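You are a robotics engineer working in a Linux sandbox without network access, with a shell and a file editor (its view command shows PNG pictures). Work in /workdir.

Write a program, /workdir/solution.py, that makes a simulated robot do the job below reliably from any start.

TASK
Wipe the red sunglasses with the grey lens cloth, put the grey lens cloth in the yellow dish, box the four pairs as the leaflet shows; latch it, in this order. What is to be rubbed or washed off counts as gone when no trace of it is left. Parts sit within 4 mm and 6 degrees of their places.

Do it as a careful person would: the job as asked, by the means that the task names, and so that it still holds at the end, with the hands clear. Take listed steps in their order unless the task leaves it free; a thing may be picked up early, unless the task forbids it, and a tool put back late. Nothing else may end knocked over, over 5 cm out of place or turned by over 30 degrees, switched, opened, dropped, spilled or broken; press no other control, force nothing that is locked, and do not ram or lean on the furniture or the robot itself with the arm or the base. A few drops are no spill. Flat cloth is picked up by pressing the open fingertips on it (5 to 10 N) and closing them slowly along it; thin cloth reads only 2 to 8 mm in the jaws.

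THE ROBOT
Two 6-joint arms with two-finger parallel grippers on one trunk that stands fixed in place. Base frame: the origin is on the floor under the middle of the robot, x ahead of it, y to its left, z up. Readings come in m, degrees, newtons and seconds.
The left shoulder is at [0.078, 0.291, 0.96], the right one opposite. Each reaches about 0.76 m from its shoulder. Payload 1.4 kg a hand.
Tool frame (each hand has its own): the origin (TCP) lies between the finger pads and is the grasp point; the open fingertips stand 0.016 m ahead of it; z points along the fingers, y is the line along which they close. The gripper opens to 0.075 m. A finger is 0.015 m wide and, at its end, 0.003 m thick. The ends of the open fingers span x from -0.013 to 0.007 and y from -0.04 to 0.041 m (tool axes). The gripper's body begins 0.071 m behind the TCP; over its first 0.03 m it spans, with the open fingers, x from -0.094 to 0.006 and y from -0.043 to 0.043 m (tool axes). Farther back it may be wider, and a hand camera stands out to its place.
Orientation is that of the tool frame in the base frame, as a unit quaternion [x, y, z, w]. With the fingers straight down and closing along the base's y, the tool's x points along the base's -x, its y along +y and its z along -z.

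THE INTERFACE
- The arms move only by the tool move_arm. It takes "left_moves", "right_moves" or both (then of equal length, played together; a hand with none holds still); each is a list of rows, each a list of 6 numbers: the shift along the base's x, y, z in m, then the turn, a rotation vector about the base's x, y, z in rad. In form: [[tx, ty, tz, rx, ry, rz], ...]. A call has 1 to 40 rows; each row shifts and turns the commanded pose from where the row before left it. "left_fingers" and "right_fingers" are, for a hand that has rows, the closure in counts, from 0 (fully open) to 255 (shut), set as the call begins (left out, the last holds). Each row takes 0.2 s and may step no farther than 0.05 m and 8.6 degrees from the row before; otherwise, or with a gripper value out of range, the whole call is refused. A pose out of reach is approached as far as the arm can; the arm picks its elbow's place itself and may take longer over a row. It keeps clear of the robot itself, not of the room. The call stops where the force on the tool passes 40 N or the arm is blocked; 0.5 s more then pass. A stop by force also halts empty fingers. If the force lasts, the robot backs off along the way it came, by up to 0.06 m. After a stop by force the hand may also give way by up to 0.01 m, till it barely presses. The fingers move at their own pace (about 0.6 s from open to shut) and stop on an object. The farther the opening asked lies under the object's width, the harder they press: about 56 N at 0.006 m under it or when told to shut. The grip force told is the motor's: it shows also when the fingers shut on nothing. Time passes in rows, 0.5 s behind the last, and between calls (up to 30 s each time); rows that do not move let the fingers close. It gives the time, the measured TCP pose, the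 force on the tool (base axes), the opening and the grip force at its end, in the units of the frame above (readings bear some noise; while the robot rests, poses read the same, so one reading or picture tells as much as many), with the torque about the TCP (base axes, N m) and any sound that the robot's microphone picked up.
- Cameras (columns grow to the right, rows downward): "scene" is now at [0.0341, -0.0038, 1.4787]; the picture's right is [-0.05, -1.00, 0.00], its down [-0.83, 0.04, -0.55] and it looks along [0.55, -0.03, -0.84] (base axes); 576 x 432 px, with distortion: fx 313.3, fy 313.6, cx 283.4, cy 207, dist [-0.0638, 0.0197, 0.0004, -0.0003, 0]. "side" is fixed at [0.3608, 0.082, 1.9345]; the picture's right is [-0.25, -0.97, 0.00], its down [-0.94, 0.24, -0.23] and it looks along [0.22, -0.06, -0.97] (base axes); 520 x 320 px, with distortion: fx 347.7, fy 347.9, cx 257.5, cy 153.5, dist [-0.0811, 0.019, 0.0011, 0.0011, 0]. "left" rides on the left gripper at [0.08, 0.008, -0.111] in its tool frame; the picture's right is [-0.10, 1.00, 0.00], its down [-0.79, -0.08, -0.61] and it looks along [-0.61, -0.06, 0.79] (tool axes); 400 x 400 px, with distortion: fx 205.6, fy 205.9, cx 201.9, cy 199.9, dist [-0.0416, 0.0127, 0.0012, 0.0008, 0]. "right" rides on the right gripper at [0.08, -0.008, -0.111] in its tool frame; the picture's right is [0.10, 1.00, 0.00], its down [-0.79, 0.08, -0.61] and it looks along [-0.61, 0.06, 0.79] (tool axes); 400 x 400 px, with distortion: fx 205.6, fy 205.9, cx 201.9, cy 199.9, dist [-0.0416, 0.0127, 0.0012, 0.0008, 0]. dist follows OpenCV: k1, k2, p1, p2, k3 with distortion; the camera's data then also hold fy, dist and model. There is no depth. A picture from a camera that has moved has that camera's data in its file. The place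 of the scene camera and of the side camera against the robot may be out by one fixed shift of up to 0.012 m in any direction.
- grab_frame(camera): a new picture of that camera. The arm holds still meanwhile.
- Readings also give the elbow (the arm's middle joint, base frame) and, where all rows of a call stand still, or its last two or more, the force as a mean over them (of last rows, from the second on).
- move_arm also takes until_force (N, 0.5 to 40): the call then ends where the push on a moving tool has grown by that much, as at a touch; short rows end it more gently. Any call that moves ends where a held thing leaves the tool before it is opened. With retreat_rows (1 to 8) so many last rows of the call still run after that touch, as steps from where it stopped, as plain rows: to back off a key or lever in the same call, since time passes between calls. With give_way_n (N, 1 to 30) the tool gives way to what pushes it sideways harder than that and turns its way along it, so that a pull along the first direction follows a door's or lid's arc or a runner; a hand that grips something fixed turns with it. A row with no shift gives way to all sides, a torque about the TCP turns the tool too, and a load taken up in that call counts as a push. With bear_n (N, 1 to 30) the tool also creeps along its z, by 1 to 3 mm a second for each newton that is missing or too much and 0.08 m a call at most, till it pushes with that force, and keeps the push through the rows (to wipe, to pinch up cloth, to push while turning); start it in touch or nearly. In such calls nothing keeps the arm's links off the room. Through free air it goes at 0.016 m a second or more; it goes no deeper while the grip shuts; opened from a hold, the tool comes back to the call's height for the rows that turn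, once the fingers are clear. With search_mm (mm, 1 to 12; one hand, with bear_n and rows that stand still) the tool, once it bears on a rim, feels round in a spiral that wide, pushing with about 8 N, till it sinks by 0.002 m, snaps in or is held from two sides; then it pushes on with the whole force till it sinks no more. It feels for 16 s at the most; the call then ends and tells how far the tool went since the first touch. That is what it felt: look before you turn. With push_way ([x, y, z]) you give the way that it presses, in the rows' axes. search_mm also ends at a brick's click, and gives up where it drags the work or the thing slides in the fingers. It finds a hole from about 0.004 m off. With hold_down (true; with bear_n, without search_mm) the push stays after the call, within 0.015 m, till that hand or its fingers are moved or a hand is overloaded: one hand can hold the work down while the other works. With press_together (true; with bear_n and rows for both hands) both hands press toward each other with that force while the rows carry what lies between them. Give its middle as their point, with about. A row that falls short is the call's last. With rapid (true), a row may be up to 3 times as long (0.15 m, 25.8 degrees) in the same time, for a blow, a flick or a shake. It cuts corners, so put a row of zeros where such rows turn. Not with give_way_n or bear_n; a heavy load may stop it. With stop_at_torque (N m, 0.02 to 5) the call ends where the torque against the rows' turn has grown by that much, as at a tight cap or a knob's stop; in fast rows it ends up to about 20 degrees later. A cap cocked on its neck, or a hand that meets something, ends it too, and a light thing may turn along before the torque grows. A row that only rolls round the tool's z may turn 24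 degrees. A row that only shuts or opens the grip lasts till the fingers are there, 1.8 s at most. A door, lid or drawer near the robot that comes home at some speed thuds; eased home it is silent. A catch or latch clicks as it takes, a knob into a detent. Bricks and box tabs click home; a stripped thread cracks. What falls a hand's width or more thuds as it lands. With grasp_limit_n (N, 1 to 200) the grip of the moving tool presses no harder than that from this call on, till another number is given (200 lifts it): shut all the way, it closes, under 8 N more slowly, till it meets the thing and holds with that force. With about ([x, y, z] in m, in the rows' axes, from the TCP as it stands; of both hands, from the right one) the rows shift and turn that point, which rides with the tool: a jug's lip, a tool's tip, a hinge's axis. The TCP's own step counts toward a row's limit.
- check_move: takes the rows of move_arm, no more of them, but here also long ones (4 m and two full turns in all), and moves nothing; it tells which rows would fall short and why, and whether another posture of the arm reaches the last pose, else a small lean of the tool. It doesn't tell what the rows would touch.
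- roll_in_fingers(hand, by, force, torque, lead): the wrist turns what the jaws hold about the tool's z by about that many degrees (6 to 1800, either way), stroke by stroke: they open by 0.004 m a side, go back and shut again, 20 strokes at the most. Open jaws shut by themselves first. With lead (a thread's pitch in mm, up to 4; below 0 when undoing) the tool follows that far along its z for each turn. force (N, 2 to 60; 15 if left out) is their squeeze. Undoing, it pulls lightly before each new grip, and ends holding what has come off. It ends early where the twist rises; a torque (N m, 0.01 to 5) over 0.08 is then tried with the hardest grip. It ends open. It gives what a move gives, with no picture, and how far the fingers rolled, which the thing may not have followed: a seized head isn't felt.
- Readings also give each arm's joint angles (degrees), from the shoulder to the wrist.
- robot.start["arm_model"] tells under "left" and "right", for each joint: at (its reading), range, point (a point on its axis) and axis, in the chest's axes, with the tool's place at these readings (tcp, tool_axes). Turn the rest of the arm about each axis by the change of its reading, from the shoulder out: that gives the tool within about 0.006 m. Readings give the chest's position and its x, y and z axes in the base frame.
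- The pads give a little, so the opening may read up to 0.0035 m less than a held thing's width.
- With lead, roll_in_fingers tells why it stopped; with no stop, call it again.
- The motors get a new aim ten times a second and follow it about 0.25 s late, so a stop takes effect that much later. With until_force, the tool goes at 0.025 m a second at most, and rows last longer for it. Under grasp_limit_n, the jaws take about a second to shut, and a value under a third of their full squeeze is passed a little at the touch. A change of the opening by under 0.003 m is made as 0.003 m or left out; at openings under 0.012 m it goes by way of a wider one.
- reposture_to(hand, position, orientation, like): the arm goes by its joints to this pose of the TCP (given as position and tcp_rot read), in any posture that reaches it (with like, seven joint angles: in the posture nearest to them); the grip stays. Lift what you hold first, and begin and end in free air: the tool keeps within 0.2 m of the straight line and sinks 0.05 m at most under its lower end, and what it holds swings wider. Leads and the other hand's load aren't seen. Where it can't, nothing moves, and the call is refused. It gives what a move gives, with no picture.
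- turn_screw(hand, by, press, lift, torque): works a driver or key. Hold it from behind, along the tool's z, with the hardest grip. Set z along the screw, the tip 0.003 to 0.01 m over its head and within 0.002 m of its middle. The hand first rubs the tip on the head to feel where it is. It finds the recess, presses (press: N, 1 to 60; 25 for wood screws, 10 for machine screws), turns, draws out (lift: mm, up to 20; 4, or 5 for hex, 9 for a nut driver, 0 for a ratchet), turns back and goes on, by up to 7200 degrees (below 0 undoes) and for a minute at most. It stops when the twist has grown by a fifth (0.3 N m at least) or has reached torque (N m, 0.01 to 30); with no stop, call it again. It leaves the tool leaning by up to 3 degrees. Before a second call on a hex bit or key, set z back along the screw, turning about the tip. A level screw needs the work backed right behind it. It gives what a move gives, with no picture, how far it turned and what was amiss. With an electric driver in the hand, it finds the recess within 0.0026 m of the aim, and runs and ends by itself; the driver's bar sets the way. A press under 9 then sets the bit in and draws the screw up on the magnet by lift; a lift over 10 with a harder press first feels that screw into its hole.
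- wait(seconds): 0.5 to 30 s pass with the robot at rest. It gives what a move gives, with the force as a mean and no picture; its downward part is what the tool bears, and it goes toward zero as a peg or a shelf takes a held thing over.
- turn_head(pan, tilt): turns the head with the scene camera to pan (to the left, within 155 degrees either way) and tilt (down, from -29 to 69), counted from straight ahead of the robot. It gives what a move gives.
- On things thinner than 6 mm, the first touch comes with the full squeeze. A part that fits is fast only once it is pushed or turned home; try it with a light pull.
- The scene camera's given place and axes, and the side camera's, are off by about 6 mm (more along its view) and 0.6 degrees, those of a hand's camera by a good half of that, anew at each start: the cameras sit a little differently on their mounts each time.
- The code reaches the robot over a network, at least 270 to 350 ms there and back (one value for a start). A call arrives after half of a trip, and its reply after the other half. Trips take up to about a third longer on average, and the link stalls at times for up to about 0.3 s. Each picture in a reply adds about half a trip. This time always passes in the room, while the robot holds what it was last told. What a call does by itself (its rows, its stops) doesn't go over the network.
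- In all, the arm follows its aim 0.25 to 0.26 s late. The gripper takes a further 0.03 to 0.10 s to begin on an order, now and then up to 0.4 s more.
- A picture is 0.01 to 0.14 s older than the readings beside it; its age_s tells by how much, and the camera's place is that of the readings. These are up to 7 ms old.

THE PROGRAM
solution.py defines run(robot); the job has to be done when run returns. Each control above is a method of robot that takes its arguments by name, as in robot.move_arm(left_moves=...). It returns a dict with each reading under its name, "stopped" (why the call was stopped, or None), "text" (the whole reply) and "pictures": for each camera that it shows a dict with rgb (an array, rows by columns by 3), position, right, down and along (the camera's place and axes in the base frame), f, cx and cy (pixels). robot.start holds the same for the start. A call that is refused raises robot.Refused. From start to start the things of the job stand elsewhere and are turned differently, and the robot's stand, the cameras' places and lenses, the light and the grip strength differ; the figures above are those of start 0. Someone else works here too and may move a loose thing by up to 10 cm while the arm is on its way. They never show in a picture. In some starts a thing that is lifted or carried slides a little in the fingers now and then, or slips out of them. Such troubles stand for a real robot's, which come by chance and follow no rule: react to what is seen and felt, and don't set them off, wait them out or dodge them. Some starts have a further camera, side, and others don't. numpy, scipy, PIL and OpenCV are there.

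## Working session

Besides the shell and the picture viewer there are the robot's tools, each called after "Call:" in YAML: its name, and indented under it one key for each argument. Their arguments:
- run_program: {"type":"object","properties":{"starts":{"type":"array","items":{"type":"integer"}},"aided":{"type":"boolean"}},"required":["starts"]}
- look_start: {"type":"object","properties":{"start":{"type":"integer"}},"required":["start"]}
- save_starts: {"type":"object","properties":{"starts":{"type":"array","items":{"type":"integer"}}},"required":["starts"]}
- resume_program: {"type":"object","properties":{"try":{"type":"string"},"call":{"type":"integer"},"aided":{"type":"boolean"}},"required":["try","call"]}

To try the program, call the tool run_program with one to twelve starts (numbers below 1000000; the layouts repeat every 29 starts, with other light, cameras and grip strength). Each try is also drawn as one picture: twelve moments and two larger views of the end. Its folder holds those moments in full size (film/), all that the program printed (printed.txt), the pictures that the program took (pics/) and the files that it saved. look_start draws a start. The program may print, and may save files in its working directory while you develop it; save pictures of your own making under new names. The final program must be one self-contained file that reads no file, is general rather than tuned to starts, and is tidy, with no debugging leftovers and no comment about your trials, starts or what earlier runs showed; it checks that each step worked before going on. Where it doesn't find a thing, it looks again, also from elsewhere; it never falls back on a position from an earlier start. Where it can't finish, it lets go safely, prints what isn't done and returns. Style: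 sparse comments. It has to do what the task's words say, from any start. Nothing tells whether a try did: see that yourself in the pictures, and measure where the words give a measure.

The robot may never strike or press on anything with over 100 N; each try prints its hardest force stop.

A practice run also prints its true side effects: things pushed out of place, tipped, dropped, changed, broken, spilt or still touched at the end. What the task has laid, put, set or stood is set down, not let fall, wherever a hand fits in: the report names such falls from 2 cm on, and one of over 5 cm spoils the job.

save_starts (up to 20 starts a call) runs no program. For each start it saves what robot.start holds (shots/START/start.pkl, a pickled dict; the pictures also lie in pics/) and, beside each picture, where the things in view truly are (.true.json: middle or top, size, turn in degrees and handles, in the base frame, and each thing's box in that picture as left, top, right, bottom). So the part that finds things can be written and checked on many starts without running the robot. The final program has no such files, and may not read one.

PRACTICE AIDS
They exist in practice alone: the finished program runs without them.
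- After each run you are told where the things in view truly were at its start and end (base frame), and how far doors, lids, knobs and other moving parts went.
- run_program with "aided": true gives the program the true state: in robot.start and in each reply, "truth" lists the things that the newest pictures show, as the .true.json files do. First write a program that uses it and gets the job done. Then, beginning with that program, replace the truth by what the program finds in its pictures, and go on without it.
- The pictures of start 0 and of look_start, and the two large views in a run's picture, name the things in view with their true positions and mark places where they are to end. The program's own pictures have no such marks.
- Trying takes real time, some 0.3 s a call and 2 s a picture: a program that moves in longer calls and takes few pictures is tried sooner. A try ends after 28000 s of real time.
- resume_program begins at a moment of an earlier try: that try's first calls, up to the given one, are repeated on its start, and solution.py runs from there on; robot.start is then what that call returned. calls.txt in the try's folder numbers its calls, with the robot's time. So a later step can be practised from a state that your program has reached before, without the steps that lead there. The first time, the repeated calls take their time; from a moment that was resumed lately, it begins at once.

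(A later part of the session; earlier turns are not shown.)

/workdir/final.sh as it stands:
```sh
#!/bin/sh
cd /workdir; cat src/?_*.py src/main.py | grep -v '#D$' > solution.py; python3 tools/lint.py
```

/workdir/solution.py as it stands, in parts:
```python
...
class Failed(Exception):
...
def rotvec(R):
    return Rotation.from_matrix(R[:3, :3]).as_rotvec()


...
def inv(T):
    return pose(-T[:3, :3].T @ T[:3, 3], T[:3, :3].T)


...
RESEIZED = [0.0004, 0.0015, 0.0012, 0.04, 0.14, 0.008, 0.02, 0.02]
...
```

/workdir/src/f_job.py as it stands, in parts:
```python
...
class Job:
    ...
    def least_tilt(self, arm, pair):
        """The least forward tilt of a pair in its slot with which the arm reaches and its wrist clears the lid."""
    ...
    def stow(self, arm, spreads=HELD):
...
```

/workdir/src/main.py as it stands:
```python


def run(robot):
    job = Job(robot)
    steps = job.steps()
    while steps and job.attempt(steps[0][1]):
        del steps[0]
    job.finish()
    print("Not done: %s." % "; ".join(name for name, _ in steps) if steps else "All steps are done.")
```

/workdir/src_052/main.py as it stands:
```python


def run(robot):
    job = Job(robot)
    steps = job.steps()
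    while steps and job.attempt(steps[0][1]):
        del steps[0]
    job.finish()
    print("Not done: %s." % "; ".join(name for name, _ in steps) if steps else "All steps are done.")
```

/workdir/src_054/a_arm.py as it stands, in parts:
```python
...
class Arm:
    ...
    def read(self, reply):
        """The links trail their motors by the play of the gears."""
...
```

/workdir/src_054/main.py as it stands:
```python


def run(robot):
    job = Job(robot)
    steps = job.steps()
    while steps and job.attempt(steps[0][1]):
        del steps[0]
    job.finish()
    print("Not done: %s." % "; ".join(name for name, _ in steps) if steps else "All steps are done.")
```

Call:
run_program:
  starts: [1003,73,67,123453]
  aided: true

```text
start 1003: the program ran to its end; ended at 967 s after 442 calls; force stops 0; side effects: none; picture: runs/056_start1003/film.png
truly, at the start (base frame, m): red sunglasses middle [0.376, 0.245, 0.776], turned -90.0 degrees; dish top [0.636, 0.269, 0.754], turned -90.0 degrees; green sunglasses middle [0.376, -0.145, 0.776], turned -90.0 degrees; orange sunglasses middle [0.373, 0.415, 0.775], turned -90.0 degrees; white sunglasses middle [0.376, -0.32, 0.776], turned -90.0 degrees; sunglasses box middle [0.437, 0.05, 0.769], turned -90.0 degrees; padded display board middle [0.437, 0.05, 0.751], turned -90.0 degrees; green sunglasses right temple middle [0.465, -0.07, 0.776], turned to 0.0 degrees (shut 88.0, open 0.0); red sunglasses right temple middle [0.465, 0.32, 0.775], turned to 0.0 degrees (shut 88.0, open 0.0); orange sunglasses left temple middle [0.46, 0.351, 0.776], turned to 0.0 degrees (shut 84.0, open 0.0); red sunglasses left temple middle [0.465, 0.17, 0.775], turned to 0.0 degrees (shut 84.0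, open 0.0); brass clasp middle [0.58, 0.05, 0.991], turned to 90.0 degrees (shut 0.0, open 90.0); sunglasses box lid middle [0.573, 0.05, 0.877], turned to 100.0 degrees (shut 0.0, open 100.0); orange sunglasses right temple middle [0.46, 0.479, 0.776], turned to 0.0 degrees (shut 88.0, open 0.0); green sunglasses left temple middle [0.465, -0.22, 0.776], turned to 0.0 degrees (shut 84.0, open 0.0); white sunglasses right temple middle [0.465, -0.245, 0.775], turned to 0.0 degrees (shut 88.0, open 0.0)
truly, at the end (base frame, m): red sunglasses middle [0.381, 0.044, 0.778], turned -89.0 degrees; dish top [0.636, 0.269, 0.754], turned -90.0 degrees; green sunglasses middle [0.378, -0.147, 0.762], turned -92.0 degrees; orange sunglasses middle [0.466, 0.05, 0.781], turned -88.0 degrees; white sunglasses middle [0.421, 0.049, 0.782], turned -88.0 degrees; green sunglasses right temple middle [0.377, -0.152, 0.77], turned to 88.5 degrees (shut 88.0, open 0.0); green sunglasses left temple middle [0.378, -0.142, 0.777], turned to 83.5 degrees (shut 84.0, open 0.0); red sunglasses left temple middle [0.392, 0.049, 0.791], turned to 82.1 degrees (shut 84.0, open 0.0); red sunglasses right temple middle [0.387, 0.039, 0.783], turned to 88.5 degrees (shut 88.0, open 0.0); white sunglasses left temple middle [0.436, 0.054, 0.781], turned to 83.5 degrees (shut 84.0, open 0.0); white sunglasses right temple middle [0.429, 0.043, 0.781], turned to 88.5 degrees (shut 88.0, open 0.0); orange sunglasses left temple middle [0.479, 0.067, 0.782], turned to 83.3 degrees (shut 84.0, open 0.0); sunglasses box middle [0.451, 0.05, 0.769], turned -88.0 degrees; padded display board middle [0.437, 0.05, 0.751], turned -90.0 degrees; orange sunglasses right temple middle [0.472, 0.034, 0.782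], turned to 88.5 degrees (shut 88.0, open 0.0); yellow dish middle [0.636, 0.269, 0.759], turned -90.0 degrees
truly, parts that move: green sunglasses right temple turns from 88 (shut) to 0 (open) degrees: 0 at the start, 0 to 88.5 on the way, 88.5 at the end; red sunglasses right temple turns from 88 (shut) to 0 (open) degrees: 0 at the start, 0 to 88.5 on the way, 88.5 at the end; orange sunglasses left temple turns from 84 (shut) to 0 (open) degrees: 0 at the start, 0 to 83.5 on the way, 83.3 at the end; red sunglasses left temple turns from 84 (shut) to 0 (open) degrees: 0 at the start, 0 to 83.5 on the way, 82.1 at the end; brass clasp turns from 0 (shut) to 90 (open) degrees: 90 at the start, 90 to 90 on the way, 90 at the end; sunglasses box lid turns from 0 (shut) to 100 (open) degrees: 100 at the start, 100 to 100 on the way, 100 at the end; orange sunglasses right temple turns from 88 (shut) to 0 (open) degrees: 0 at the start, 0 to 88.5 on the way, 88.5 at the end; green sunglasses left temple turns from 84 (shut) to 0 (open) degrees: 0 at the start, 0 to 83.5 on the way, 83.5 at the end
Setback: a hand has lost what it held
Setback: the green pair doesn't show in the hand
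Setback: the green pair wasn't found
Setback: the green pair wasn't found
Setback: a hand has lost what it held
Setback: a hand has lost what it held
Setback: a hand has lost what it held
Setback: the box doesn't show as it should
Setback: the box doesn't show as it should
Setback: the box doesn't show as it should

start 73: the program ran to its end; ended at 1788 s after 940 calls; force stops 0; side effects: none; picture: runs/056_start73/film.png
truly, at the start (base frame, m): red sunglasses middle [0.376, 0.095, 0.776], turned -90.0 degrees; dish top [0.636, 0.119, 0.754], turned -90.0 degrees; green sunglasses middle [0.376, -0.295, 0.776], turned -90.0 degrees; orange sunglasses middle [0.373, 0.265, 0.775], turned -90.0 degrees; white sunglasses middle [0.376, -0.47, 0.776], turned -90.0 degrees; red sunglasses right temple middle [0.465, 0.17, 0.775], turned to 0.0 degrees (shut 88.0, open 0.0); orange sunglasses left temple middle [0.46, 0.201, 0.776], turned to 0.0 degrees (shut 84.0, open 0.0); red sunglasses left temple middle [0.465, 0.02, 0.775], turned to 0.0 degrees (shut 84.0, open 0.0); orange sunglasses right temple middle [0.46, 0.329, 0.776], turned to 0.0 degrees (shut 88.0, open 0.0); white sunglasses right temple middle [0.465, -0.395, 0.775], turned to 0.0 degrees (shut 88.0, open 0.0); white sunglasses left temple middle [0.465, -0.545, 0.775], turned to 0.0 degrees (shut 84.0, open 0.0); green sunglasses left temple middle [0.465, -0.37, 0.776], turned to 0.0 degrees (shut 84.0, open 0.0); sunglasses box middle [0.437, -0.1, 0.769], turned -90.0 degrees; padded display board middle [0.437, -0.1, 0.751], turned -90.0 degrees; brass clasp middle [0.58, -0.1, 0.991], turned to 90.0 degrees (shut 0.0, open 90.0); sunglasses box lid middle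 [0.573, -0.1, 0.877], turned to 100.0 degrees (shut 0.0, open 100.0)
truly, at the end (base frame, m): red sunglasses middle [0.443, -0.148, 0.785], turned -72.0 degrees; dish top [0.636, 0.119, 0.754], turned -90.0 degrees; green sunglasses middle [0.573, -0.106, 0.781], turned -71.0 degrees; orange sunglasses middle [0.532, -0.116, 0.775], turned -69.0 degrees; white sunglasses middle [0.487, -0.134, 0.784], turned -72.0 degrees; red sunglasses right temple middle [0.452, -0.151, 0.783], turned to 88.2 degrees (shut 88.0, open 0.0); red sunglasses left temple middle [0.455, -0.139, 0.783], turned to 83.5 degrees (shut 84.0, open 0.0); white sunglasses right temple middle [0.496, -0.136, 0.782], turned to 88.5 degrees (shut 88.0, open 0.0); white sunglasses left temple middle [0.5, -0.124, 0.782], turned to 83.4 degrees (shut 84.0, open 0.0); padded display board middle [0.438, -0.1, 0.751], turned -90.0 degrees; sunglasses box middle [0.514, -0.125, 0.77], turned -72.0 degrees; orange sunglasses right temple middle [0.541, -0.131, 0.779], turned to 88.5 degrees (shut 88.0, open 0.0); orange sunglasses left temple middle [0.533, -0.099, 0.785], turned to 83.5 degrees (shut 84.0, open 0.0); spray cap middle [0.675, -0.359, 0.848], turned -110.0 degrees; spray pump middle [0.675, -0.359, 0.799], turned -110.0 degrees; spray bottle middle [0.675, -0.359, 0.791], turned -110.0 degrees
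truly, parts that move: red sunglasses right temple turns from 88 (shut) to 0 (open) degrees: 0 at the start, 0 to 88.5 on the way, 88.2 at the end; orange sunglasses left temple turns from 84 (shut) to 0 (open) degrees: 0 at the start, 0 to 83.5 on the way, 83.5 at the end; red sunglasses left temple turns from 84 (shut) to 0 (open) degrees: 0 at the start, 0 to 83.5 on the way, 83.5 at the end; orange sunglasses right temple turns from 88 (shut) to 0 (open) degrees: 0 at the start, 0 to 88.5 on the way, 88.5 at the end; white sunglasses right temple turns from 88 (shut) to 0 (open) degrees: 0 at the start, 0 to 88.5 on the way, 88.5 at the end; white sunglasses left temple turns from 84 (shut) to 0 (open) degrees: 0 at the start, 0 to 83.5 on the way, 83.4 at the end; green sunglasses left temple turns from 84 (shut) to 0 (open) degrees: 0 at the start, 0 to 83.5 on the way, 83.5 at the end; brass clasp turns from 0 (shut) to 90 (open) degrees: 90 at the start, 90 to 90 on the way, 90 at the end
Setback: a hand has lost what it held
Setback: a hand has lost what it held
Setback: the orange pair doesn't sit in its place
Setback: the orange pair doesn't sit in its place
Setback: the orange pair doesn't sit in its place
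Setback: the right arm fell short
Setback: a hand has lost what it held
Setback: a hand has lost what it held
Setback: the box doesn't show as it should
Setback: the red pair doesn't go down into its slot

start 67: the program ran to its end; ended at 1446 s after 734 calls; force stops 0; side effects: none; picture: runs/056_start67/film.png
truly, at the start (base frame, m): red sunglasses middle [0.426, 0.145, 0.776], turned -90.0 degrees; dish top [0.686, 0.169, 0.754], turned -90.0 degrees; green sunglasses middle [0.426, -0.245, 0.776], turned -90.0 degrees; orange sunglasses middle [0.423, 0.315, 0.775], turned -90.0 degrees; white sunglasses middle [0.426, -0.42, 0.776], turned -90.0 degrees; sunglasses box middle [0.487, -0.05, 0.769], turned -90.0 degrees; padded display board middle [0.487, -0.05, 0.751], turned -90.0 degrees; green sunglasses right temple middle [0.515, -0.17, 0.776], turned to 0.0 degrees (shut 88.0, open 0.0); brass clasp middle [0.63, -0.05, 0.991], turned to 90.0 degrees (shut 0.0, open 90.0); sunglasses box lid middle [0.623, -0.05, 0.877], turned to 100.0 degrees (shut 0.0, open 100.0); red sunglasses right temple middle [0.515, 0.22, 0.775], turned to 0.0 degrees (shut 88.0, open 0.0); orange sunglasses left temple middle [0.51, 0.251, 0.776], turned to 0.0 degrees (shut 84.0, open 0.0); red sunglasses left temple middle [0.515, 0.07, 0.775], turned to 0.0 degrees (shut 84.0, open 0.0); green sunglasses left temple middle [0.515, -0.32, 0.776], turned to 0.0 degrees (shut 84.0, open 0.0); white sunglasses right temple middle [0.515, -0.345, 0.775], turned to 0.0 degrees (shut 88.0, open 0.0); orange sunglasses right temple middle [0.51, 0.379, 0.776], turned to 0.0 degrees (shut 88.0, open 0.0)
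truly, at the end (base frame, m): red sunglasses middle [0.559, -0.103, 0.778], turned -64.0 degrees; dish top [0.686, 0.169, 0.754], turned -90.0 degrees; green sunglasses middle [0.442, -0.236, 0.762], turned -84.0 degrees; orange sunglasses middle [0.635, -0.057, 0.774], turned -58.0 degrees; white sunglasses middle [0.366, -0.421, 0.772], turned -79.0 degrees; white sunglasses right temple middle [0.39, -0.42, 0.774], turned to 77.0 degrees (shut 88.0, open 0.0); green sunglasses left temple middle [0.442, -0.23, 0.777], turned to 83.5 degrees (shut 84.0, open 0.0); green sunglasses right temple middle [0.443, -0.241, 0.77], turned to 88.5 degrees (shut 88.0, open 0.0); white sunglasses left temple middle [0.467, -0.478, 0.783], turned to 0.1 degrees (shut 84.0, open 0.0); red sunglasses right temple middle [0.567, -0.105, 0.784], turned to 88.5 degrees (shut 88.0, open 0.0); padded display board middle [0.487, -0.05, 0.751], turned -90.0 degrees; red sunglasses left temple middle [0.566, -0.094, 0.79], turned to 83.5 degrees (shut 84.0, open 0.0)
truly, parts that move: green sunglasses right temple turns from 88 (shut) to 0 (open) degrees: 0 at the start, 0 to 88.5 on the way, 88.5 at the end; brass clasp turns from 0 (shut) to 90 (open) degrees: 90 at the start, 90 to 90 on the way, 90 at the end; sunglasses box lid turns from 0 (shut) to 100 (open) degrees: 100 at the start, 99.9 to 100 on the way, 100 at the end; red sunglasses right temple turns from 88 (shut) to 0 (open) degrees: 0 at the start, 0 to 88.5 on the way, 88.5 at the end; orange sunglasses left temple turns from 84 (shut) to 0 (open) degrees: 0 at the start, 0 to 83.5 on the way, 83.5 at the end; red sunglasses left temple turns from 84 (shut) to 0 (open) degrees: 0 at the start, 0 to 83.5 on the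 way, 83.5 at the end; green sunglasses left temple turns from 84 (shut) to 0 (open) degrees: 0 at the start, 0 to 83.5 on the way, 83.5 at the end; white sunglasses right temple turns from 88 (shut) to 0 (open) degrees: 0 at the start, 0 to 88.5 on the way, 77 at the end
Setback: a hand has lost what it held
Setback: the green pair doesn't show in the hand
Setback: the green pair wasn't found
Setback: the green pair wasn't found
Setback: a hand has lost what it held
Setback: the orange pair doesn't sit in its place
Setback: the orange slot is out of reach
Setback: the orange slot is out of reach
Setback: the left hand can't reach [0.27 0.16 1.18]
Setback: the right arm fell short
Setback: the bridge of the white pair wasn't caught
Setback: the bridge of the white pair wasn't caught
Setback: a hand has lost what it held
Setback: the box doesn't show as it should
Setback: the box doesn't show as it should
Setback: the red pair doesn't sit in its place

start 123453: the program ran to its end; ended at 1155 s after 543 calls; force stops 0; side effects: none; picture: runs/056_start123453/film.png
truly, at the start (base frame, m): red sunglasses middle [0.426, 0.195, 0.776], turned -90.0 degrees; dish top [0.686, 0.219, 0.754], turned -90.0 degrees; green sunglasses middle [0.426, -0.195, 0.776], turned -90.0 degrees; orange sunglasses middle [0.423, 0.365, 0.775], turned -90.0 degrees; white sunglasses middle [0.426, -0.37, 0.776], turned -90.0 degrees; red sunglasses right temple middle [0.515, 0.27, 0.775], turned to 0.0 degrees (shut 88.0, open 0.0); orange sunglasses left temple middle [0.51, 0.301, 0.776], turned to 0.0 degrees (shut 84.0, open 0.0); red sunglasses left temple middle [0.515, 0.12, 0.775], turned to 0.0 degrees (shut 84.0, open 0.0); sunglasses box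 middle [0.487, 0.0, 0.769], turned -90.0 degrees; orange sunglasses right temple middle [0.51, 0.429, 0.776], turned to 0.0 degrees (shut 88.0, open 0.0); padded display board middle [0.487, 0.0, 0.751], turned -90.0 degrees; green sunglasses right temple middle [0.515, -0.12, 0.776], turned to 0.0 degrees (shut 88.0, open 0.0); brass clasp middle [0.63, 0.0, 0.991], turned to 90.0 degrees (shut 0.0, open 90.0); sunglasses box lid middle [0.623, 0.0, 0.877], turned to 100.0 degrees (shut 0.0, open 100.0); green sunglasses left temple middle [0.515, -0.27, 0.776], turned to 0.0 degrees (shut 84.0, open 0.0); white sunglasses right temple middle [0.515, -0.295, 0.775], turned to 0.0 degrees (shut 88.0, open 0.0)
truly, at the end (base frame, m): red sunglasses middle [0.434, 0.201, 0.776], turned -90.0 degrees; dish top [0.686, 0.219, 0.754], turned -90.0 degrees; green sunglasses middle [0.682, -0.041, 0.779], turned -103.0 degrees; orange sunglasses middle [0.648, -0.021, 0.771], turned -104.0 degrees; white sunglasses middle [0.607, -0.019, 0.785], turned -98.0 degrees; red sunglasses left temple middle [0.449, 0.206, 0.775], turned to 83.5 degrees (shut 84.0, open 0.0); red sunglasses right temple middle [0.442, 0.195, 0.775], turned to 88.5 degrees (shut 88.0, open 0.0)
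truly, parts that move: red sunglasses right temple turns from 88 (shut) to 0 (open) degrees: 0 at the start, 0 to 88.5 on the way, 88.5 at the end; orange sunglasses left temple turns from 84 (shut) to 0 (open) degrees: 0 at the start, 0 to 83.5 on the way, 82.1 at the end; red sunglasses left temple turns from 84 (shut) to 0 (open) degrees: 0 at the start, 0 to 83.5 on the way, 83.5 at the end; orange sunglasses right temple turns from 88 (shut) to 0 (open) degrees: 0 at the start, 0 to 88.5 on the way, 88.5 at the end; green sunglasses right temple turns from 88 (shut) to 0 (open) degrees: 0 at the start, 0 to 88.5 on the way, 88.5 at the end; brass clasp turns from 0 (shut) to 90 (open) degrees: 90 at the start, 90 to 90 on the way, 90 at the end; sunglasses box lid turns from 0 (shut) to 100 (open) degrees: 100 at the start, 100 to 100 on the way, 100 at the end; green sunglasses left temple turns from 84 (shut) to 0 (open) degrees: 0 at the start, 0 to 83.5 on the way, 83.5 at the end
Setback: a hand has lost what it held
Setback: a hand has lost what it held
Setback: the orange pair doesn't show in its slot
Setback: the orange slot is out of reach
Setback: the orange slot is out of reach
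Setback: the white pair doesn't show in its slot
Setback: the white pair doesn't show in its slot
Setback: the white pair doesn't show in its slot
Setback: the white pair doesn't show in its slot
Setback: the left hand can't reach [0.64 0.16 0.88]
Setback: the left hand can't reach [0.64 0.16 0.89]
Setback: the left hand can't reach [0.64 0.16 0.89]
Setback: the left hand can't reach [0.64 0.16 0.89]
```

```bash
cd /workdir && ./final.sh; for d in runs/055_*; do echo "#### $d"; grep -A1 "INJECT" $d/out.txt | grep TRUE | cut -c1-70; grep "STEP\|SETBACK\|  off\|clasp\|Trace\|Error\|DOUBT\| ! " $d/out.txt | cut -c1-150; done
```

```text
undefined set() lines 1505 longest 142
#### runs/055_*grep: runs/055_*/out.txt: No such file or directory
grep: runs/055_*/out.txt: No such file or directory
```

```bash
cd /workdir; ./final.sh; ls runs | tail -6; for d in runs/056_*; do echo "#### $d"; grep -A1 "INJECT" $d/out.txt | grep TRUE | cut -c1-70; grep "STEP\|SETBACK\|  off\|clasp\|Trace\|Error" $d/out.txt | cut -c1-90 | head -24; done
```

```text
undefined set() lines 1505 longest 142
054_start75
054_start79
056_start1003
056_start123453
056_start67
056_start73
#### runs/056_start1003
TRUE(0) [64. -6. 25.] yaw 2.0 tilt 52 folds [83.5, 88.5]
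TRUE(0) [16. -8. 28.] yaw -8.0 tilt 0 folds [83.5, 88.5]
TRUE(0) [-27.   0.  29.] yaw 0.0 tilt 0 folds [83.5, 88.5]
TRUE(0) [-81. -10.  29.] yaw 1.0 tilt 26 folds [83.5, 88.5]
STEP survey True 24
SETBACK 57 a hand has lost what it held ['line 1410, in box_pair', 'line 1324, in stow', '
   off [-5.9 -3.9  1.1] [ -0.2 -40.2   1.5]
   off [-6.   1.1  0.8] [  0.4 -40.3   0.1]
   off [ 0.8 -1.5 -4.5] [  0.3 -45.9   0.3]
SETBACK 110 the green pair doesn't show in the hand ['line 1418, in box_pair', 'line 1402,
SETBACK 136 the green pair wasn't found ['line 1406, in box_pair', 'line 1037, in find']
SETBACK 154 the green pair wasn't found ['line 1406, in box_pair', 'line 1037, in find']
STEP green False 154
SETBACK 186 a hand has lost what it held ['line 1410, in box_pair', 'line 1324, in stow', 
   off [ 2.7 -8.4  0.7] [ 0.3 -0.9 -8.4]
   off [ 0.3 -0.1  0.3] [-0.1  0.4 -0.2]
STEP orange True 232
SETBACK 264 a hand has lost what it held ['line 1410, in box_pair', 'line 1324, in stow', 
   off [3.1 0.8 1. ] [ 0.1 -0.1 -0.6]
   off [-0.3 -0.7  0.6] [-0.  -0.4  0.4]
STEP white True 307
SETBACK 339 a hand has lost what it held ['line 1410, in box_pair', 'line 1324, in stow', 
   off [-4.6 -6.8  2.8] [  0.5 -27.3   0.2]
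   off [-3.7 -6.1  3.5] [  0.6 -30.3   0.2]
   off [-3.5 -6.7  4. ] [  0.6 -32.1  -0.1]
   off [-4.7 -6.2  3.7] [  0.7 -31.9  -0.3]
   off [ 6.3 -2.1  4.1] [  1.7 -54.8  -0.3]
SETBACK 413 the box doesn't show as it should ['line 1418, in box_pair', 'line 1389, in re
#### runs/056_start123453
TRUE(0) [68. -4. 29.] yaw 8.0 tilt 0 folds [83.5, 88.5]
TRUE(0) [23. 12. 21.] yaw -1.0 tilt 72 folds [80.7, 88.5]
TRUE(0) [-15.   7.  33.] yaw -8.0 tilt 35 folds [83.5, 88.5]
STEP survey True 24
SETBACK 57 a hand has lost what it held ['line 1410, in box_pair', 'line 1324, in stow', '
   off [ 6.1 -3.2  1. ] [-0.4 -1.1  7. ]
   off [-2.1 -1.4  0.2] [ 0.   0.4 -0.2]
STEP green True 102
SETBACK 134 a hand has lost what it held ['line 1410, in box_pair', 'line 1324, in stow', 
   off [ 1.8  9.  -1.1] [ -0.5 -55.7   2.9]
   off [-7.3 -2.4  0.7] [  0.2 -21.9   1.5]
   off [ 1.4  9.5 -0.9] [ -0.5 -58.    3.3]
   off [ 2.2 11.6  0.8] [  1.6 -63.6  -0.6]
SETBACK 262 the orange pair doesn't show in its slot ['line 1412, in box_pair', 'line 1374
   off [-0.2  1.9 -5.3] [ -2.6 -48.5  -0.1]
   off [1.4 7.6 0.2] [ -5.5 -67.2  -0. ]
   off [3.6 4.1 1.3] [-11.3 -56.    1.2]
SETBACK 318 the orange slot is out of reach ['line 1418, in box_pair', 'line 1382, in rese
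   off [-10.    6.1  -3.1] [ -7.  -38.2  -1.7]
SETBACK 328 the orange slot is out of reach ['line 1418, in box_pair', 'line 1382, in rese
STEP orange False 328
SETBACK 382 the white pair doesn't show in its slot ['line 1412, in box_pair', 'line 1374,
SETBACK 392 the white pair doesn't show in its slot ['line 1412, in box_pair', 'line 1374,
SETBACK 402 the white pair doesn't show in its slot ['line 1412, in box_pair', 'line 1374,
SETBACK 412 the white pair doesn't show in its slot ['line 1412, in box_pair', 'line 1374,
STEP white False 412
SETBACK 435 the left hand can't reach [0.64 0.16 0.88] ['line 1410, in box_pair', 'line 13
#### runs/056_start67
TRUE(0) [64.  2. 24.] yaw 3.0 tilt 53 folds [83.5, 88.5]
TRUE(0) [20.  0. 22.] yaw 2.0 tilt 57 folds [83.5, 88.5]
TRUE(0) [-62. -29.  26.] yaw 17.0 tilt 55 folds [83.4, 88.5]
STEP survey True 24
SETBACK 56 a hand has lost what it held ['line 1410, in box_pair', 'line 1324, in stow', '
   off [-5.6  0.7  1.1] [ -1.  -39.7   2.5]
   off [-5.5  0.8  1.2] [ -1.1 -39.9   2.8]
   off [ 2.1  1.7 -0.7] [ -1.3 -55.9   2.2]
SETBACK 123 the green pair doesn't show in the hand ['line 1418, in box_pair', 'line 1402,
SETBACK 149 the green pair wasn't found ['line 1406, in box_pair', 'line 1037, in find']
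SETBACK 171 the green pair wasn't found ['line 1406, in box_pair', 'line 1037, in find']
STEP green False 171
SETBACK 203 a hand has lost what it held ['line 1410, in box_pair', 'line 1324, in stow', 
   off [ 2.  -1.  -0.8] [ -1.2 -58.3   1.7]
   off [-4.2  3.   4.9] [  2.2 -57.    0.8]
   off [ 1.8  0.9 -0.8] [  2.8 -58.7   1.5]
   off [ 1.6  2.6 -0.7] [  5.2 -58.6   1.5]
   off [ 1.2 -0.5 -1.4] [  6.9 -58.    1.1]
SETBACK 325 the orange pair doesn't sit in its place ['line 1419, in box_pair']
   off [ 1.4 -1.3 -1.4] [ 13.1 -56.2   1.7]
   off [ 0.9  0.4 -1.6] [ 14.  -56.4   1.6]
   off [-5.7  2.6  4.5] [ 17.  -54.1   1.3]
SETBACK 407 the orange slot is out of reach ['line 1418, in box_pair', 'line 1382, in rese
   off [-5.1 -2.   1.6] [ 14.  -41.1   0.1]
SETBACK 417 the orange slot is out of reach ['line 1418, in box_pair', 'line 1382, in rese
STEP orange False 417
SETBACK 431 the left hand can't reach [0.27 0.16 1.18] ['line 1408, in box_pair', 'line 12
#### runs/056_start73
TRUE(0) [58. -2. 27.] yaw -1.0 tilt 39 folds [83.5, 88.5]
TRUE(0) [20.  3. 22.] yaw 2.0 tilt 57 folds [83.5, 88.5]
TRUE(0) [-19. -11.  30.] yaw 29.0 tilt 2 folds [83.5, 88.4]
TRUE(0) [-61. -20.  31.] yaw 21.0 tilt 2 folds [83.5, 88.5]
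STEP survey True 24
SETBACK 57 a hand has lost what it held ['line 1410, in box_pair', 'line 1324, in stow', '
   off [-4.4 -0.2  2.2] [ -0.3 -40.6  -0.9]
   off [ 1.3 -0.1  0.5] [-0.1 -0.4  0.7]
STEP green True 107
SETBACK 140 a hand has lost what it held ['line 1410, in box_pair', 'line 1324, in stow', 
   off [ 2.1  2.4 -0.5] [ -1.6 -57.2   1.7]
   off [-3.3  4.5  5.3] [  1.6 -55.9   1.7]
   off [ 2.1  3.3 -0.3] [  1.4 -58.7   2. ]
   off [ 1.7  4.4 -0.7] [  2.5 -58.8   1.9]
   off [ 1.3  4.8 -0.5] [  7.9 -58.4   1.6]
SETBACK 308 the orange pair doesn't sit in its place ['line 1419, in box_pair']
   off [ 1.1  4.7 -0.7] [  9.6 -57.9   1.7]
   off [-5.1  6.6  5.1] [ 10.1 -56.2   1.3]
   off [ 1.2  4.8 -0.7] [ 10.  -57.7   1.7]
   off [-5.7  5.   4.8] [ 13.  -55.9   2.1]
   off [ 0.8  3.4 -0.8] [ 13.1 -57.    1.9]
SETBACK 422 the orange pair doesn't sit in its place ['line 1419, in box_pair']
   off [-6.   5.6  4.9] [ 14.5 -55.8   1.5]
   off [-5.8 -1.1  1.5] [ 11.1 -43.    1.5]
   off [ 0.9  1.1 -0.8] [ 14.6 -57.5   1.8]
   off [-6.  -1.2  1.8] [ 11.8 -45.2   1.1]
   off [-6.8  1.7  1.4] [ 12.4 -43.2   1. ]
SETBACK 521 the orange pair doesn't sit in its place ['line 1419, in box_pair']
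```

```bash
cd /workdir && f() { awk -v a=$2 -v b=$3 '/^[0-9]+ /{n=$1} n>=a&&n<=b' runs/056_start$1/out.txt | grep -v "creep\|home" | sed 's/surprise.*box \[/[/' | cut -c1-170; }; f 1003 58 112; echo; f 1003 343 385; echo; f 73 60 85
```

```text
64 scene 269/0.90 box 217/226 [0.4374 0.0537 0.756  0.008 ]
67 scene 236/0.97 box 190/192 [0.4371 0.0539 0.7562 0.0093]
67 stowed 94/0.56 green rel box [69.7 -3.9 12.3] [ -0.6 -40.2   1.5] folds [82. 92.] | TRUE(0) [64. -6. 25.] yaw 2.0 tilt 52 folds [83.5, 88.5]
   off [-5.9 -3.9  1.1] [ -0.2 -40.2   1.5]
69 scene 164/0.86 box 141/150 [0.4369 0.0526 0.756  0.0091]
72 scene 143/0.86 box 122/130 [0.4369 0.0528 0.7559 0.0094]
75 scene 142/0.87 box 121/128 [0.4369 0.0527 0.7559 0.0092]
grasp err [-0.4 -1.1  0.3] mm [ 2.1 -2.5  0.7] deg
width 0.0
82 scene 235/0.98 box 188/189 [0.4368 0.0527 0.7559 0.0101]
82 stowed 84/0.52 green rel box [69.7  1.1 12. ] [ -0.  -40.3   0.1] folds [87. 91.] | TRUE(0) [64. -6. 25.] yaw 2.0 tilt 52 folds [83.5, 88.5]
   off [-6.   1.1  0.8] [  0.4 -40.3   0.1]
84 scene 156/0.87 box 134/148 [0.4367 0.0529 0.7558 0.0104]
87 scene 135/0.91 box 116/121 [0.4368 0.0529 0.7558 0.0102]
90 scene 130/0.89 box 111/118 [0.4367 0.0527 0.7557 0.0099]
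grasp err [ 0.5 -0.8  1.8] mm [ 2.1 -2.3  0.6] deg
width 0.0
97 scene 230/0.95 box 186/189 [0.4367 0.0527 0.7557 0.0102]
97 stowed 108/0.67 green rel box [78.1 -1.6  8.2] [ -0.2 -45.9   0.3] folds [82. 87.] | TRUE(0) [64. -6. 25.] yaw 2.0 tilt 52 folds [83.5, 88.5]
   off [ 0.8 -1.5 -4.5] [  0.3 -45.9   0.3]
99 scene 136/0.89 box 116/126 [0.437  0.0526 0.7558 0.0096]
102 scene 111/0.86 box 94/106 [0.4369 0.0528 0.7558 0.0094]
104 scene 111/0.86 box 95/106 [0.4369 0.0527 0.7558 0.0092]
grasp err [-1.7 -0.7 -1.2] mm [ 1.  -1.2  0.1] deg
width 0.0023
110 scene 168/0.63 box 122/217 [0.4433 0.0542 0.7558 0.0253] DOUBT 0.004 False
110 held 21/0.23 green rel box [ -35.7 -170.5   89.9] [ 1.4 12.6 -1.3] folds [86. 87.] | TRUE(0) [ -12. -174.  126.] yaw 0.0 tilt 73 folds [83.5, 88.5]
SETBACK 110 the green pair doesn't show in the hand ['line 1418, in box_pair', 'line 1402, in reseat', 'line 1316, in stow', 'line 1044, in check_hold']

346 scene 217/0.73 box 165/216 [0.4488 0.055  0.7583 0.0228]
349 scene 200/0.75 box 124/139 [0.4484 0.0549 0.7583 0.0231]
349 stowed 131/0.74 red rel box [-70.7  -6.7  11.3] [ -0.1 -27.3   0.2] folds [84. 88.] | TRUE(0) [-81. -10.  29.] yaw 1.0 tilt 26 folds [83.5, 88.5]
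   off [-4.6 -6.8  2.8] [  0.5 -27.3   0.2]
351 scene 111/0.63 box 38/53 [0.4483 0.0548 0.7584 0.0234]
355 scene 98/0.59 box 32/45 [0.4485 0.0547 0.7586 0.0231]
358 scene 98/0.60 box 31/45 [0.4485 0.0545 0.7586 0.0232]
grasp err [-0.4  1.8  0.2] mm [ 0.5 -0.   0.6] deg
width 0.0085
365 scene 205/0.77 box 122/138 [0.4486 0.0547 0.7586 0.0226]
365 stowed 135/0.75 red rel box [-68.7  -6.1  12.5] [ -0.1 -30.3   0.2] folds [84. 88.] | TRUE(0) [-79.  -9.  29.] yaw 2.0 tilt 29 folds [83.5, 88.5]
   off [-3.7 -6.1  3.5] [  0.6 -30.3   0.2]
367 scene 106/0.62 box 33/53 [0.4488 0.0547 0.7587 0.0225]
370 scene 97/0.60 box 30/45 [0.4492 0.0547 0.7589 0.0231]
374 scene 97/0.59 box 30/47 [0.4492 0.0545 0.7589 0.0231]
grasp err [-1.9  2.1 -0.4] mm [ 0.1  0.  -0. ] deg
width 0.009
381 scene 205/0.77 box 121/139 [0.4493 0.0541 0.7588 0.0238]
381 stowed 152/0.83 red rel box [-68.   -6.7  13.3] [ -0.2 -32.1  -0.1] folds [84. 89.] | TRUE(0) [-78.  -9.  29.] yaw 1.0 tilt 31 folds [83.5, 88.5]
   off [-3.5 -6.7  4. ] [  0.6 -32.1  -0.1]
383 scene 109/0.63 box 33/54 [0.4496 0.054  0.7589 0.0239]

64 scene 275/0.92 box 213/228 [ 0.4263 -0.1048  0.756  -0.0149]
67 scene 229/0.94 box 183/189 [ 0.4261 -0.1043  0.7562 -0.014 ]
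67 stowed 111/0.62 green rel box [71.4 -0.3 13.5] [  0.3 -40.6  -0.9] folds [84. 92.] | TRUE(0) [58. -2. 27.] yaw -1.0 tilt 39 folds [83.5, 88.5]
   off [-4.4 -0.2  2.2] [ -0.3 -40.6  -0.9]
69 scene 142/0.77 box 128/143 [ 0.4261 -0.105   0.7568 -0.0141]
72 scene 122/0.80 box 110/117 [ 0.426  -0.1051  0.7566 -0.0145]
74 scene 118/0.79 box 106/114 [ 0.426  -0.1053  0.7565 -0.0153]
grasp err [-0.4  0.6  0.2] mm [ 0.5 -1.  -0.2] deg
width 0.0026
80 scene 220/0.87 box 177/211 [ 0.4258 -0.1056  0.7565 -0.0153]
80 held 60/0.56 green rel box [ -17.1 -177.6   90.7] [-1.9 -4.3 -0.5] folds [83. 88.] | TRUE(0) [ -20. -177.  110.] yaw 0.0 tilt 4 folds [83.5, 88.5]
   in hand change [0.6 1.4 0.5] mm [1.2 4.2 0.3] deg
tilt 16
82 scene 178/0.83 box 156/181 [ 0.4257 -0.1055  0.7565 -0.0151]
84 scene 165/0.80 box 148/174 [ 0.4256 -0.1056  0.7565 -0.0152]
```

```bash
cd /workdir && python3 - <<'E'
import glob,re
for f in sorted(glob.glob('runs/0[45]*/out.txt')):
    L=open(f).read().split('\n'); seq=[]
    for i,l in enumerate(L):
        if l.startswith('   off'):
            v=[float(x) for x in re.findall(r'-?\d+\.?\d*',l)]
            c=re.search(r'(green|orange|white|red)',L[i-1]); w=None
            for m in L[i+1:]:
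                if m.startswith('   off') or ' near ' in m: break
                if m.startswith('width'): w=m.split()[1]; break
            if len(v)==6 and (abs(v[4])>10 or (w and not .0015<float(w)<.008)): seq.append('%s %.0f:%s'%(c.group(1)[0] if c else '?',-v[4],w))
    if seq: print(f[5:-8],' '.join(seq[:14]))
E
```

```text
040_start0 g 3:0.014 g 2:0.015 g 1:0.014
040_start10 o 0:0.0146 o 0:0.0138 o 1:0.014 o 1:0.0151
040_start11 o -0:0.014 o 0:0.0154
040_start3 o 31:0.0 o 38:0.0 o 39:0.0 o 20:0.0
040_start5 o 18:0.0 o -2:0.0
040_start6 o 1:0.014 o 5:0.0 o 6:0.0
042_start3 o 1:0.0119
044_start0 o -1:0.0143 o 0:0.0119 o 0:0.0
044_start11 o -0:0.0115 o 33:0.0 o 33:0.0 o 34:0.0
044_start7 g 26:0.0027
045_start0 o 31:None o 33:None o 1:0.0007 o 13:None o 3:0.0
045_start3 g 18:None
049_start25 g 19:0.0026
052_start20005 g 25:0.0026 g 41:0.0023
056_start1003 g 40:0.0 g 40:0.0 g 46:0.0023 r 27:0.0085 r 30:0.009 r 32:0.0095 r 32:0.0004 r 55:None r 55:None r 55:None
056_start123453 o 56:0.0 o 22:0.0 o 58:0.0009 o 64:0.0 o 48:0.0 o 67:None o 56:None o 38:None
056_start67 g 40:0.0006 g 40:0.0001 g 56:0.0022 o 58:None o 57:0.0 o 59:None o 59:None o 58:None o 56:None o 56:None o 54:None o 41:None r 53:None r 53:0.0
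056_start73 g 41:0.0026 o 57:None o 56:0.0 o 59:None o 59:None o 58:None o 58:None o 56:0.0 o 58:None o 56:0.0 o 57:None o 56:0.0 o 43:0.0 o 58:None
```

```bash
cd /workdir && python3 - <<'E'
import sys; sys.path.insert(0,'/workdir/tools'); from ed import Ed
R=Ed('f_job.py')
R('''        """Takes a boxed pair up again, however it leans, and stows it anew."""
        arm, place = pair.boxed_by, inv(self.scene.box) @ pair.pose
        extra = min(0, -np.degrees(rotvec(place)[1]) - self.least_tilt(arm, pair))
''','''        """Takes a boxed pair up again and stows it anew, unless its bridge lies on a divider."""
        arm, place = pair.boxed_by, inv(self.scene.box) @ pair.pose
        lean = -np.degrees(rotvec(place)[1])
        if lean > 45:
            raise Failed("the %s pair has tipped over in its slot" % pair.colour)
        extra = min(0, lean - self.least_tilt(arm, pair))
''')
R('''        if arm.held:
            self.stow(arm, RESEIZED)
''','''        if not arm.held:
            raise Failed("the %s pair wasn't caught in its slot" % pair.colour)
        self.stow(arm, RESEIZED)
''')
E
./final.sh; grep -n "#D\|P(\|pickle\|open(\|show(" solution.py | head; grep -n "#" solution.py; cp solution.py final_057.py; rm -rf src_057; cp -r src src_057; python3 -c "print([(s,s%29) for s in (90,96,97,98,99,102,106,111,2027,31415,404040,765432)])"
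```

```text
undefined set() lines 1509 longest 142
804:# Spreads of a pair's shift, turn and two folds about a guess.
930:    # Looking
1037:    # Taking and putting back
1089:    # The cloth
1228:    # Folding and boxing
1378:    # Lid and clasp
1430:    # Setbacks
[(90, 3), (96, 9), (97, 10), (98, 11), (99, 12), (102, 15), (106, 19), (111, 24), (2027, 26), (31415, 8), (404040, 12), (765432, 6)]
```

Call:
run_program:
  starts: [90,96,97,98,99,102,106,111,2027,31415,404040,765432]

```text
start 90: the program ran to its end; ended at 821 s after 352 calls; force stops 0; side effects: none; picture: runs/057_start90/film.png
truly, at the start (base frame, m): red sunglasses middle [0.426, 0.145, 0.776], turned -90.0 degrees; dish top [0.686, 0.169, 0.754], turned -90.0 degrees; green sunglasses middle [0.426, -0.245, 0.776], turned -90.0 degrees; orange sunglasses middle [0.423, 0.315, 0.775], turned -90.0 degrees; white sunglasses middle [0.426, -0.42, 0.776], turned -90.0 degrees; sunglasses box middle [0.487, -0.05, 0.769], turned -90.0 degrees; padded display board middle [0.487, -0.05, 0.751], turned -90.0 degrees; green sunglasses right temple middle [0.515, -0.17, 0.776], turned to 0.0 degrees (shut 88.0, open 0.0); red sunglasses left temple middle [0.515, 0.07, 0.775], turned to 0.0 degrees (shut 84.0, open 0.0); red sunglasses right temple middle [0.515, 0.22, 0.775], turned to 0.0 degrees (shut 88.0, open 0.0); orange sunglasses left temple middle [0.51, 0.251, 0.776], turned to 0.0 degrees (shut 84.0, open 0.0); brass clasp middle [0.63, -0.05, 0.991], turned to 90.0 degrees (shut 0.0, open 90.0); sunglasses box lid middle [0.623, -0.05, 0.877], turned to 100.0 degrees (shut 0.0, open 100.0); green sunglasses left temple middle [0.515, -0.32, 0.776], turned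 to 0.0 degrees (shut 84.0, open 0.0); orange sunglasses right temple middle [0.51, 0.379, 0.776], turned to 0.0 degrees (shut 88.0, open 0.0); white sunglasses right temple middle [0.515, -0.345, 0.775], turned to 0.0 degrees (shut 88.0, open 0.0)
truly, at the end (base frame, m): red sunglasses middle [0.413, -0.049, 0.782], turned -90.0 degrees; dish top [0.686, 0.169, 0.754], turned -90.0 degrees; green sunglasses middle [0.548, -0.05, 0.782], turned -92.0 degrees; orange sunglasses middle [0.501, -0.05, 0.781], turned -91.0 degrees; white sunglasses middle [0.457, -0.052, 0.782], turned -89.0 degrees; brass clasp middle [0.388, -0.05, 0.778], turned to 0.0 degrees (shut 0.0, open 90.0); sunglasses box lid middle [0.487, -0.05, 0.807], turned to -0.0 degrees (shut 0.0, open 100.0); sunglasses box middle [0.487, -0.05, 0.769], turned -90.0 degrees; padded display board middle [0.487, -0.05, 0.751], turned -90.0 degrees
truly, parts that move: green sunglasses right temple turns from 88 (shut) to 0 (open) degrees: 0 at the start, 0 to 88.5 on the way, 88.5 at the end; red sunglasses left temple turns from 84 (shut) to 0 (open) degrees: 0 at the start, 0 to 83.5 on the way, 83.5 at the end; red sunglasses right temple turns from 88 (shut) to 0 (open) degrees: 0 at the start, 0 to 88.5 on the way, 88.5 at the end; orange sunglasses left temple turns from 84 (shut) to 0 (open) degrees: 0 at the start, 0 to 83.5 on the way, 83.3 at the end; brass clasp turns from 0 (shut) to 90 (open) degrees: 90 at the start, -0 to 90 on the way, 0 at the end; sunglasses box lid turns from 0 (shut) to 100 (open) degrees: 100 at the start, -0 to 100 on the way, -0 at the end; green sunglasses left temple turns from 84 (shut) to 0 (open) degrees: 0 at the start, 0 to 83.5 on the way, 83.5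 at the end; orange sunglasses right temple turns from 88 (shut) to 0 (open) degrees: 0 at the start, 0 to 88.5 on the way, 88.5 at the end
All steps are done.

start 96: the program ran to its end; ended at 827 s after 354 calls; force stops 0; side effects: none; picture: runs/057_start96/film.png
truly, at the start (base frame, m): red sunglasses middle [0.426, 0.145, 0.776], turned -90.0 degrees; dish top [0.686, 0.169, 0.754], turned -90.0 degrees; green sunglasses middle [0.426, -0.245, 0.776], turned -90.0 degrees; orange sunglasses middle [0.423, 0.315, 0.775], turned -90.0 degrees; white sunglasses middle [0.426, -0.42, 0.776], turned -90.0 degrees; green sunglasses right temple middle [0.515, -0.17, 0.776], turned to 0.0 degrees (shut 88.0, open 0.0); sunglasses box middle [0.487, -0.05, 0.769], turned -90.0 degrees; padded display board middle [0.487, -0.05, 0.751], turned -90.0 degrees; brass clasp middle [0.63, -0.05, 0.991], turned to 90.0 degrees (shut 0.0, open 90.0); red sunglasses right temple middle [0.515, 0.22, 0.775], turned to 0.0 degrees (shut 88.0, open 0.0); orange sunglasses left temple middle [0.51, 0.251, 0.776], turned to 0.0 degrees (shut 84.0, open 0.0); red sunglasses left temple middle [0.515, 0.07, 0.775], turned to 0.0 degrees (shut 84.0, open 0.0); sunglasses box lid middle [0.623, -0.05, 0.877], turned to 100.0 degrees (shut 0.0, open 100.0); green sunglasses left temple middle [0.515, -0.32, 0.776], turned to 0.0 degrees (shut 84.0, open 0.0); white sunglasses right temple middle [0.515, -0.345, 0.775], turned to 0.0 degrees (shut 88.0, open 0.0); orange sunglasses right temple middle [0.51, 0.379, 0.776], turned to 0.0 degrees (shut 88.0, open 0.0)
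truly, at the end (base frame, m): red sunglasses middle [0.411, -0.049, 0.782], turned -89.0 degrees; dish top [0.686, 0.169, 0.754], turned -90.0 degrees; green sunglasses middle [0.547, -0.051, 0.782], turned -90.0 degrees; orange sunglasses middle [0.499, -0.05, 0.781], turned -90.0 degrees; white sunglasses middle [0.455, -0.049, 0.782], turned -91.0 degrees; brass clasp middle [0.386, -0.05, 0.778], turned to -0.0 degrees (shut 0.0, open 90.0); white sunglasses right temple middle [0.463, -0.054, 0.781], turned to 88.5 degrees (shut 88.0, open 0.0); sunglasses box lid middle [0.485, -0.05, 0.807], turned to -0.0 degrees (shut 0.0, open 100.0); white sunglasses left temple middle [0.47, -0.044, 0.781], turned to 83.5 degrees (shut 84.0, open 0.0); sunglasses box middle [0.485, -0.05, 0.769], turned -90.0 degrees; padded display board middle [0.487, -0.05, 0.751], turned -90.0 degrees
truly, parts that move: green sunglasses right temple turns from 88 (shut) to 0 (open) degrees: 0 at the start, 0 to 88.5 on the way, 88.5 at the end; brass clasp turns from 0 (shut) to 90 (open) degrees: 90 at the start, -0 to 90 on the way, -0 at the end; red sunglasses right temple turns from 88 (shut) to 0 (open) degrees: 0 at the start, 0 to 88.5 on the way, 88.5 at the end; orange sunglasses left temple turns from 84 (shut) to 0 (open) degrees: 0 at the start, 0 to 83.5 on the way, 83.3 at the end; red sunglasses left temple turns from 84 (shut) to 0 (open) degrees: 0 at the start, 0 to 83.5 on the way, 83.5 at the end; sunglasses box lid turns from 0 (shut) to 100 (open) degrees: 100 at the start, -0 to 100 on the way, -0 at the end; green sunglasses left temple turns from 84 (shut) to 0 (open) degrees: 0 at the start, 0 to 83.5 on the way, 83.5 at the end; white sunglasses right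 temple turns from 88 (shut) to 0 (open) degrees: 0 at the start, 0 to 88.5 on the way, 88.5 at the end
All steps are done.

start 97: the program ran to its end; ended at 835 s after 348 calls; force stops 0; side effects: none; picture: runs/057_start97/film.png
truly, at the start (base frame, m): red sunglasses middle [0.376, 0.095, 0.776], turned -90.0 degrees; dish top [0.636, 0.119, 0.754], turned -90.0 degrees; green sunglasses middle [0.376, -0.295, 0.776], turned -90.0 degrees; orange sunglasses middle [0.373, 0.265, 0.775], turned -90.0 degrees; white sunglasses middle [0.376, -0.47, 0.776], turned -90.0 degrees; red sunglasses right temple middle [0.465, 0.17, 0.775], turned to 0.0 degrees (shut 88.0, open 0.0); orange sunglasses left temple middle [0.46, 0.201, 0.776], turned to 0.0 degrees (shut 84.0, open 0.0); sunglasses box middle [0.437, -0.1, 0.769], turned -90.0 degrees; red sunglasses left temple middle [0.465, 0.02, 0.775], turned to 0.0 degrees (shut 84.0, open 0.0); green sunglasses right temple middle [0.465, -0.22, 0.776], turned to 0.0 degrees (shut 88.0, open 0.0); padded display board middle [0.437, -0.1, 0.751], turned -90.0 degrees; brass clasp middle [0.58, -0.1, 0.991], turned to 90.0 degrees (shut 0.0, open 90.0); sunglasses box lid middle [0.573, -0.1, 0.877], turned to 100.0 degrees (shut 0.0, open 100.0); orange sunglasses right temple middle [0.46, 0.329, 0.776], turned to 0.0 degrees (shut 88.0, open 0.0); green sunglasses left temple middle [0.465, -0.37, 0.776], turned to 0.0 degrees (shut 84.0, open 0.0); white sunglasses right temple middle [0.465, -0.395, 0.775], turned to 0.0 degrees (shut 88.0, open 0.0)
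truly, at the end (base frame, m): dish top [0.636, 0.119, 0.754], turned -90.0 degrees; white sunglasses middle [0.408, -0.1, 0.782], turned -91.0 degrees; brass clasp middle [0.338, -0.1, 0.778], turned to -0.0 degrees (shut 0.0, open 90.0); sunglasses box lid middle [0.437, -0.1, 0.807], turned to -0.0 degrees (shut 0.0, open 100.0); sunglasses box middle [0.437, -0.1, 0.769], turned -90.0 degrees; padded display board middle [0.437, -0.1, 0.751], turned -90.0 degrees; spray cap middle [0.675, -0.359, 0.848], turned -110.0 degrees; spray pump middle [0.675, -0.359, 0.799], turned -110.0 degrees; spray bottle middle [0.675, -0.359, 0.791], turned -110.0 degrees
truly, parts that move: red sunglasses right temple turns from 88 (shut) to 0 (open) degrees: 0 at the start, 0 to 88.5 on the way, 88.5 at the end; orange sunglasses left temple turns from 84 (shut) to 0 (open) degrees: 0 at the start, 0 to 83.5 on the way, 83.3 at the end; red sunglasses left temple turns from 84 (shut) to 0 (open) degrees: 0 at the start, 0 to 83.5 on the way, 83.5 at the end; green sunglasses right temple turns from 88 (shut) to 0 (open) degrees: 0 at the start, 0 to 88.5 on the way, 88.5 at the end; brass clasp turns from 0 (shut) to 90 (open) degrees: 90 at the start, -0 to 90 on the way, -0 at the end; sunglasses box lid turns from 0 (shut) to 100 (open) degrees: 100 at the start, -0 to 100 on the way, -0 at the end; orange sunglasses right temple turns from 88 (shut) to 0 (open) degrees: 0 at the start, 0 to 88.5 on the way, 88.5 at the end; green sunglasses left temple turns from 84 (shut) to 0 (open) degrees: 0 at the start, 0 to 83.5 on the way, 83.5 at the end
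All steps are done.

start 98: the program ran to its end; ended at 855 s after 360 calls; force stops 0; side effects: none; picture: runs/057_start98/film.png
truly, at the start (base frame, m): red sunglasses middle [0.376, 0.195, 0.776], turned -90.0 degrees; dish top [0.636, 0.219, 0.754], turned -90.0 degrees; green sunglasses middle [0.376, -0.195, 0.776], turned -90.0 degrees; orange sunglasses middle [0.373, 0.365, 0.775], turned -90.0 degrees; white sunglasses middle [0.376, -0.37, 0.776], turned -90.0 degrees; red sunglasses left temple middle [0.465, 0.12, 0.775], turned to 0.0 degrees (shut 84.0, open 0.0); red sunglasses right temple middle [0.465, 0.27, 0.775], turned to 0.0 degrees (shut 88.0, open 0.0); orange sunglasses left temple middle [0.46, 0.301, 0.776], turned to 0.0 degrees (shut 84.0, open 0.0); sunglasses box middle [0.437, 0.0, 0.769], turned -90.0 degrees; green sunglasses right temple middle [0.465, -0.12, 0.776], turned to 0.0 degrees (shut 88.0, open 0.0); padded display board middle [0.437, 0.0, 0.751], turned -90.0 degrees; brass clasp middle [0.58, 0.0, 0.991], turned to 90.0 degrees (shut 0.0, open 90.0); sunglasses box lid middle [0.573, 0.0, 0.877], turned to 100.0 degrees (shut 0.0, open 100.0); orange sunglasses right temple middle [0.46, 0.429, 0.776], turned to 0.0 degrees (shut 88.0, open 0.0); green sunglasses left temple middle [0.465, -0.27, 0.776], turned to 0.0 degrees (shut 84.0, open 0.0); yellow dish middle [0.636, 0.219, 0.759], turned -90.0 degrees
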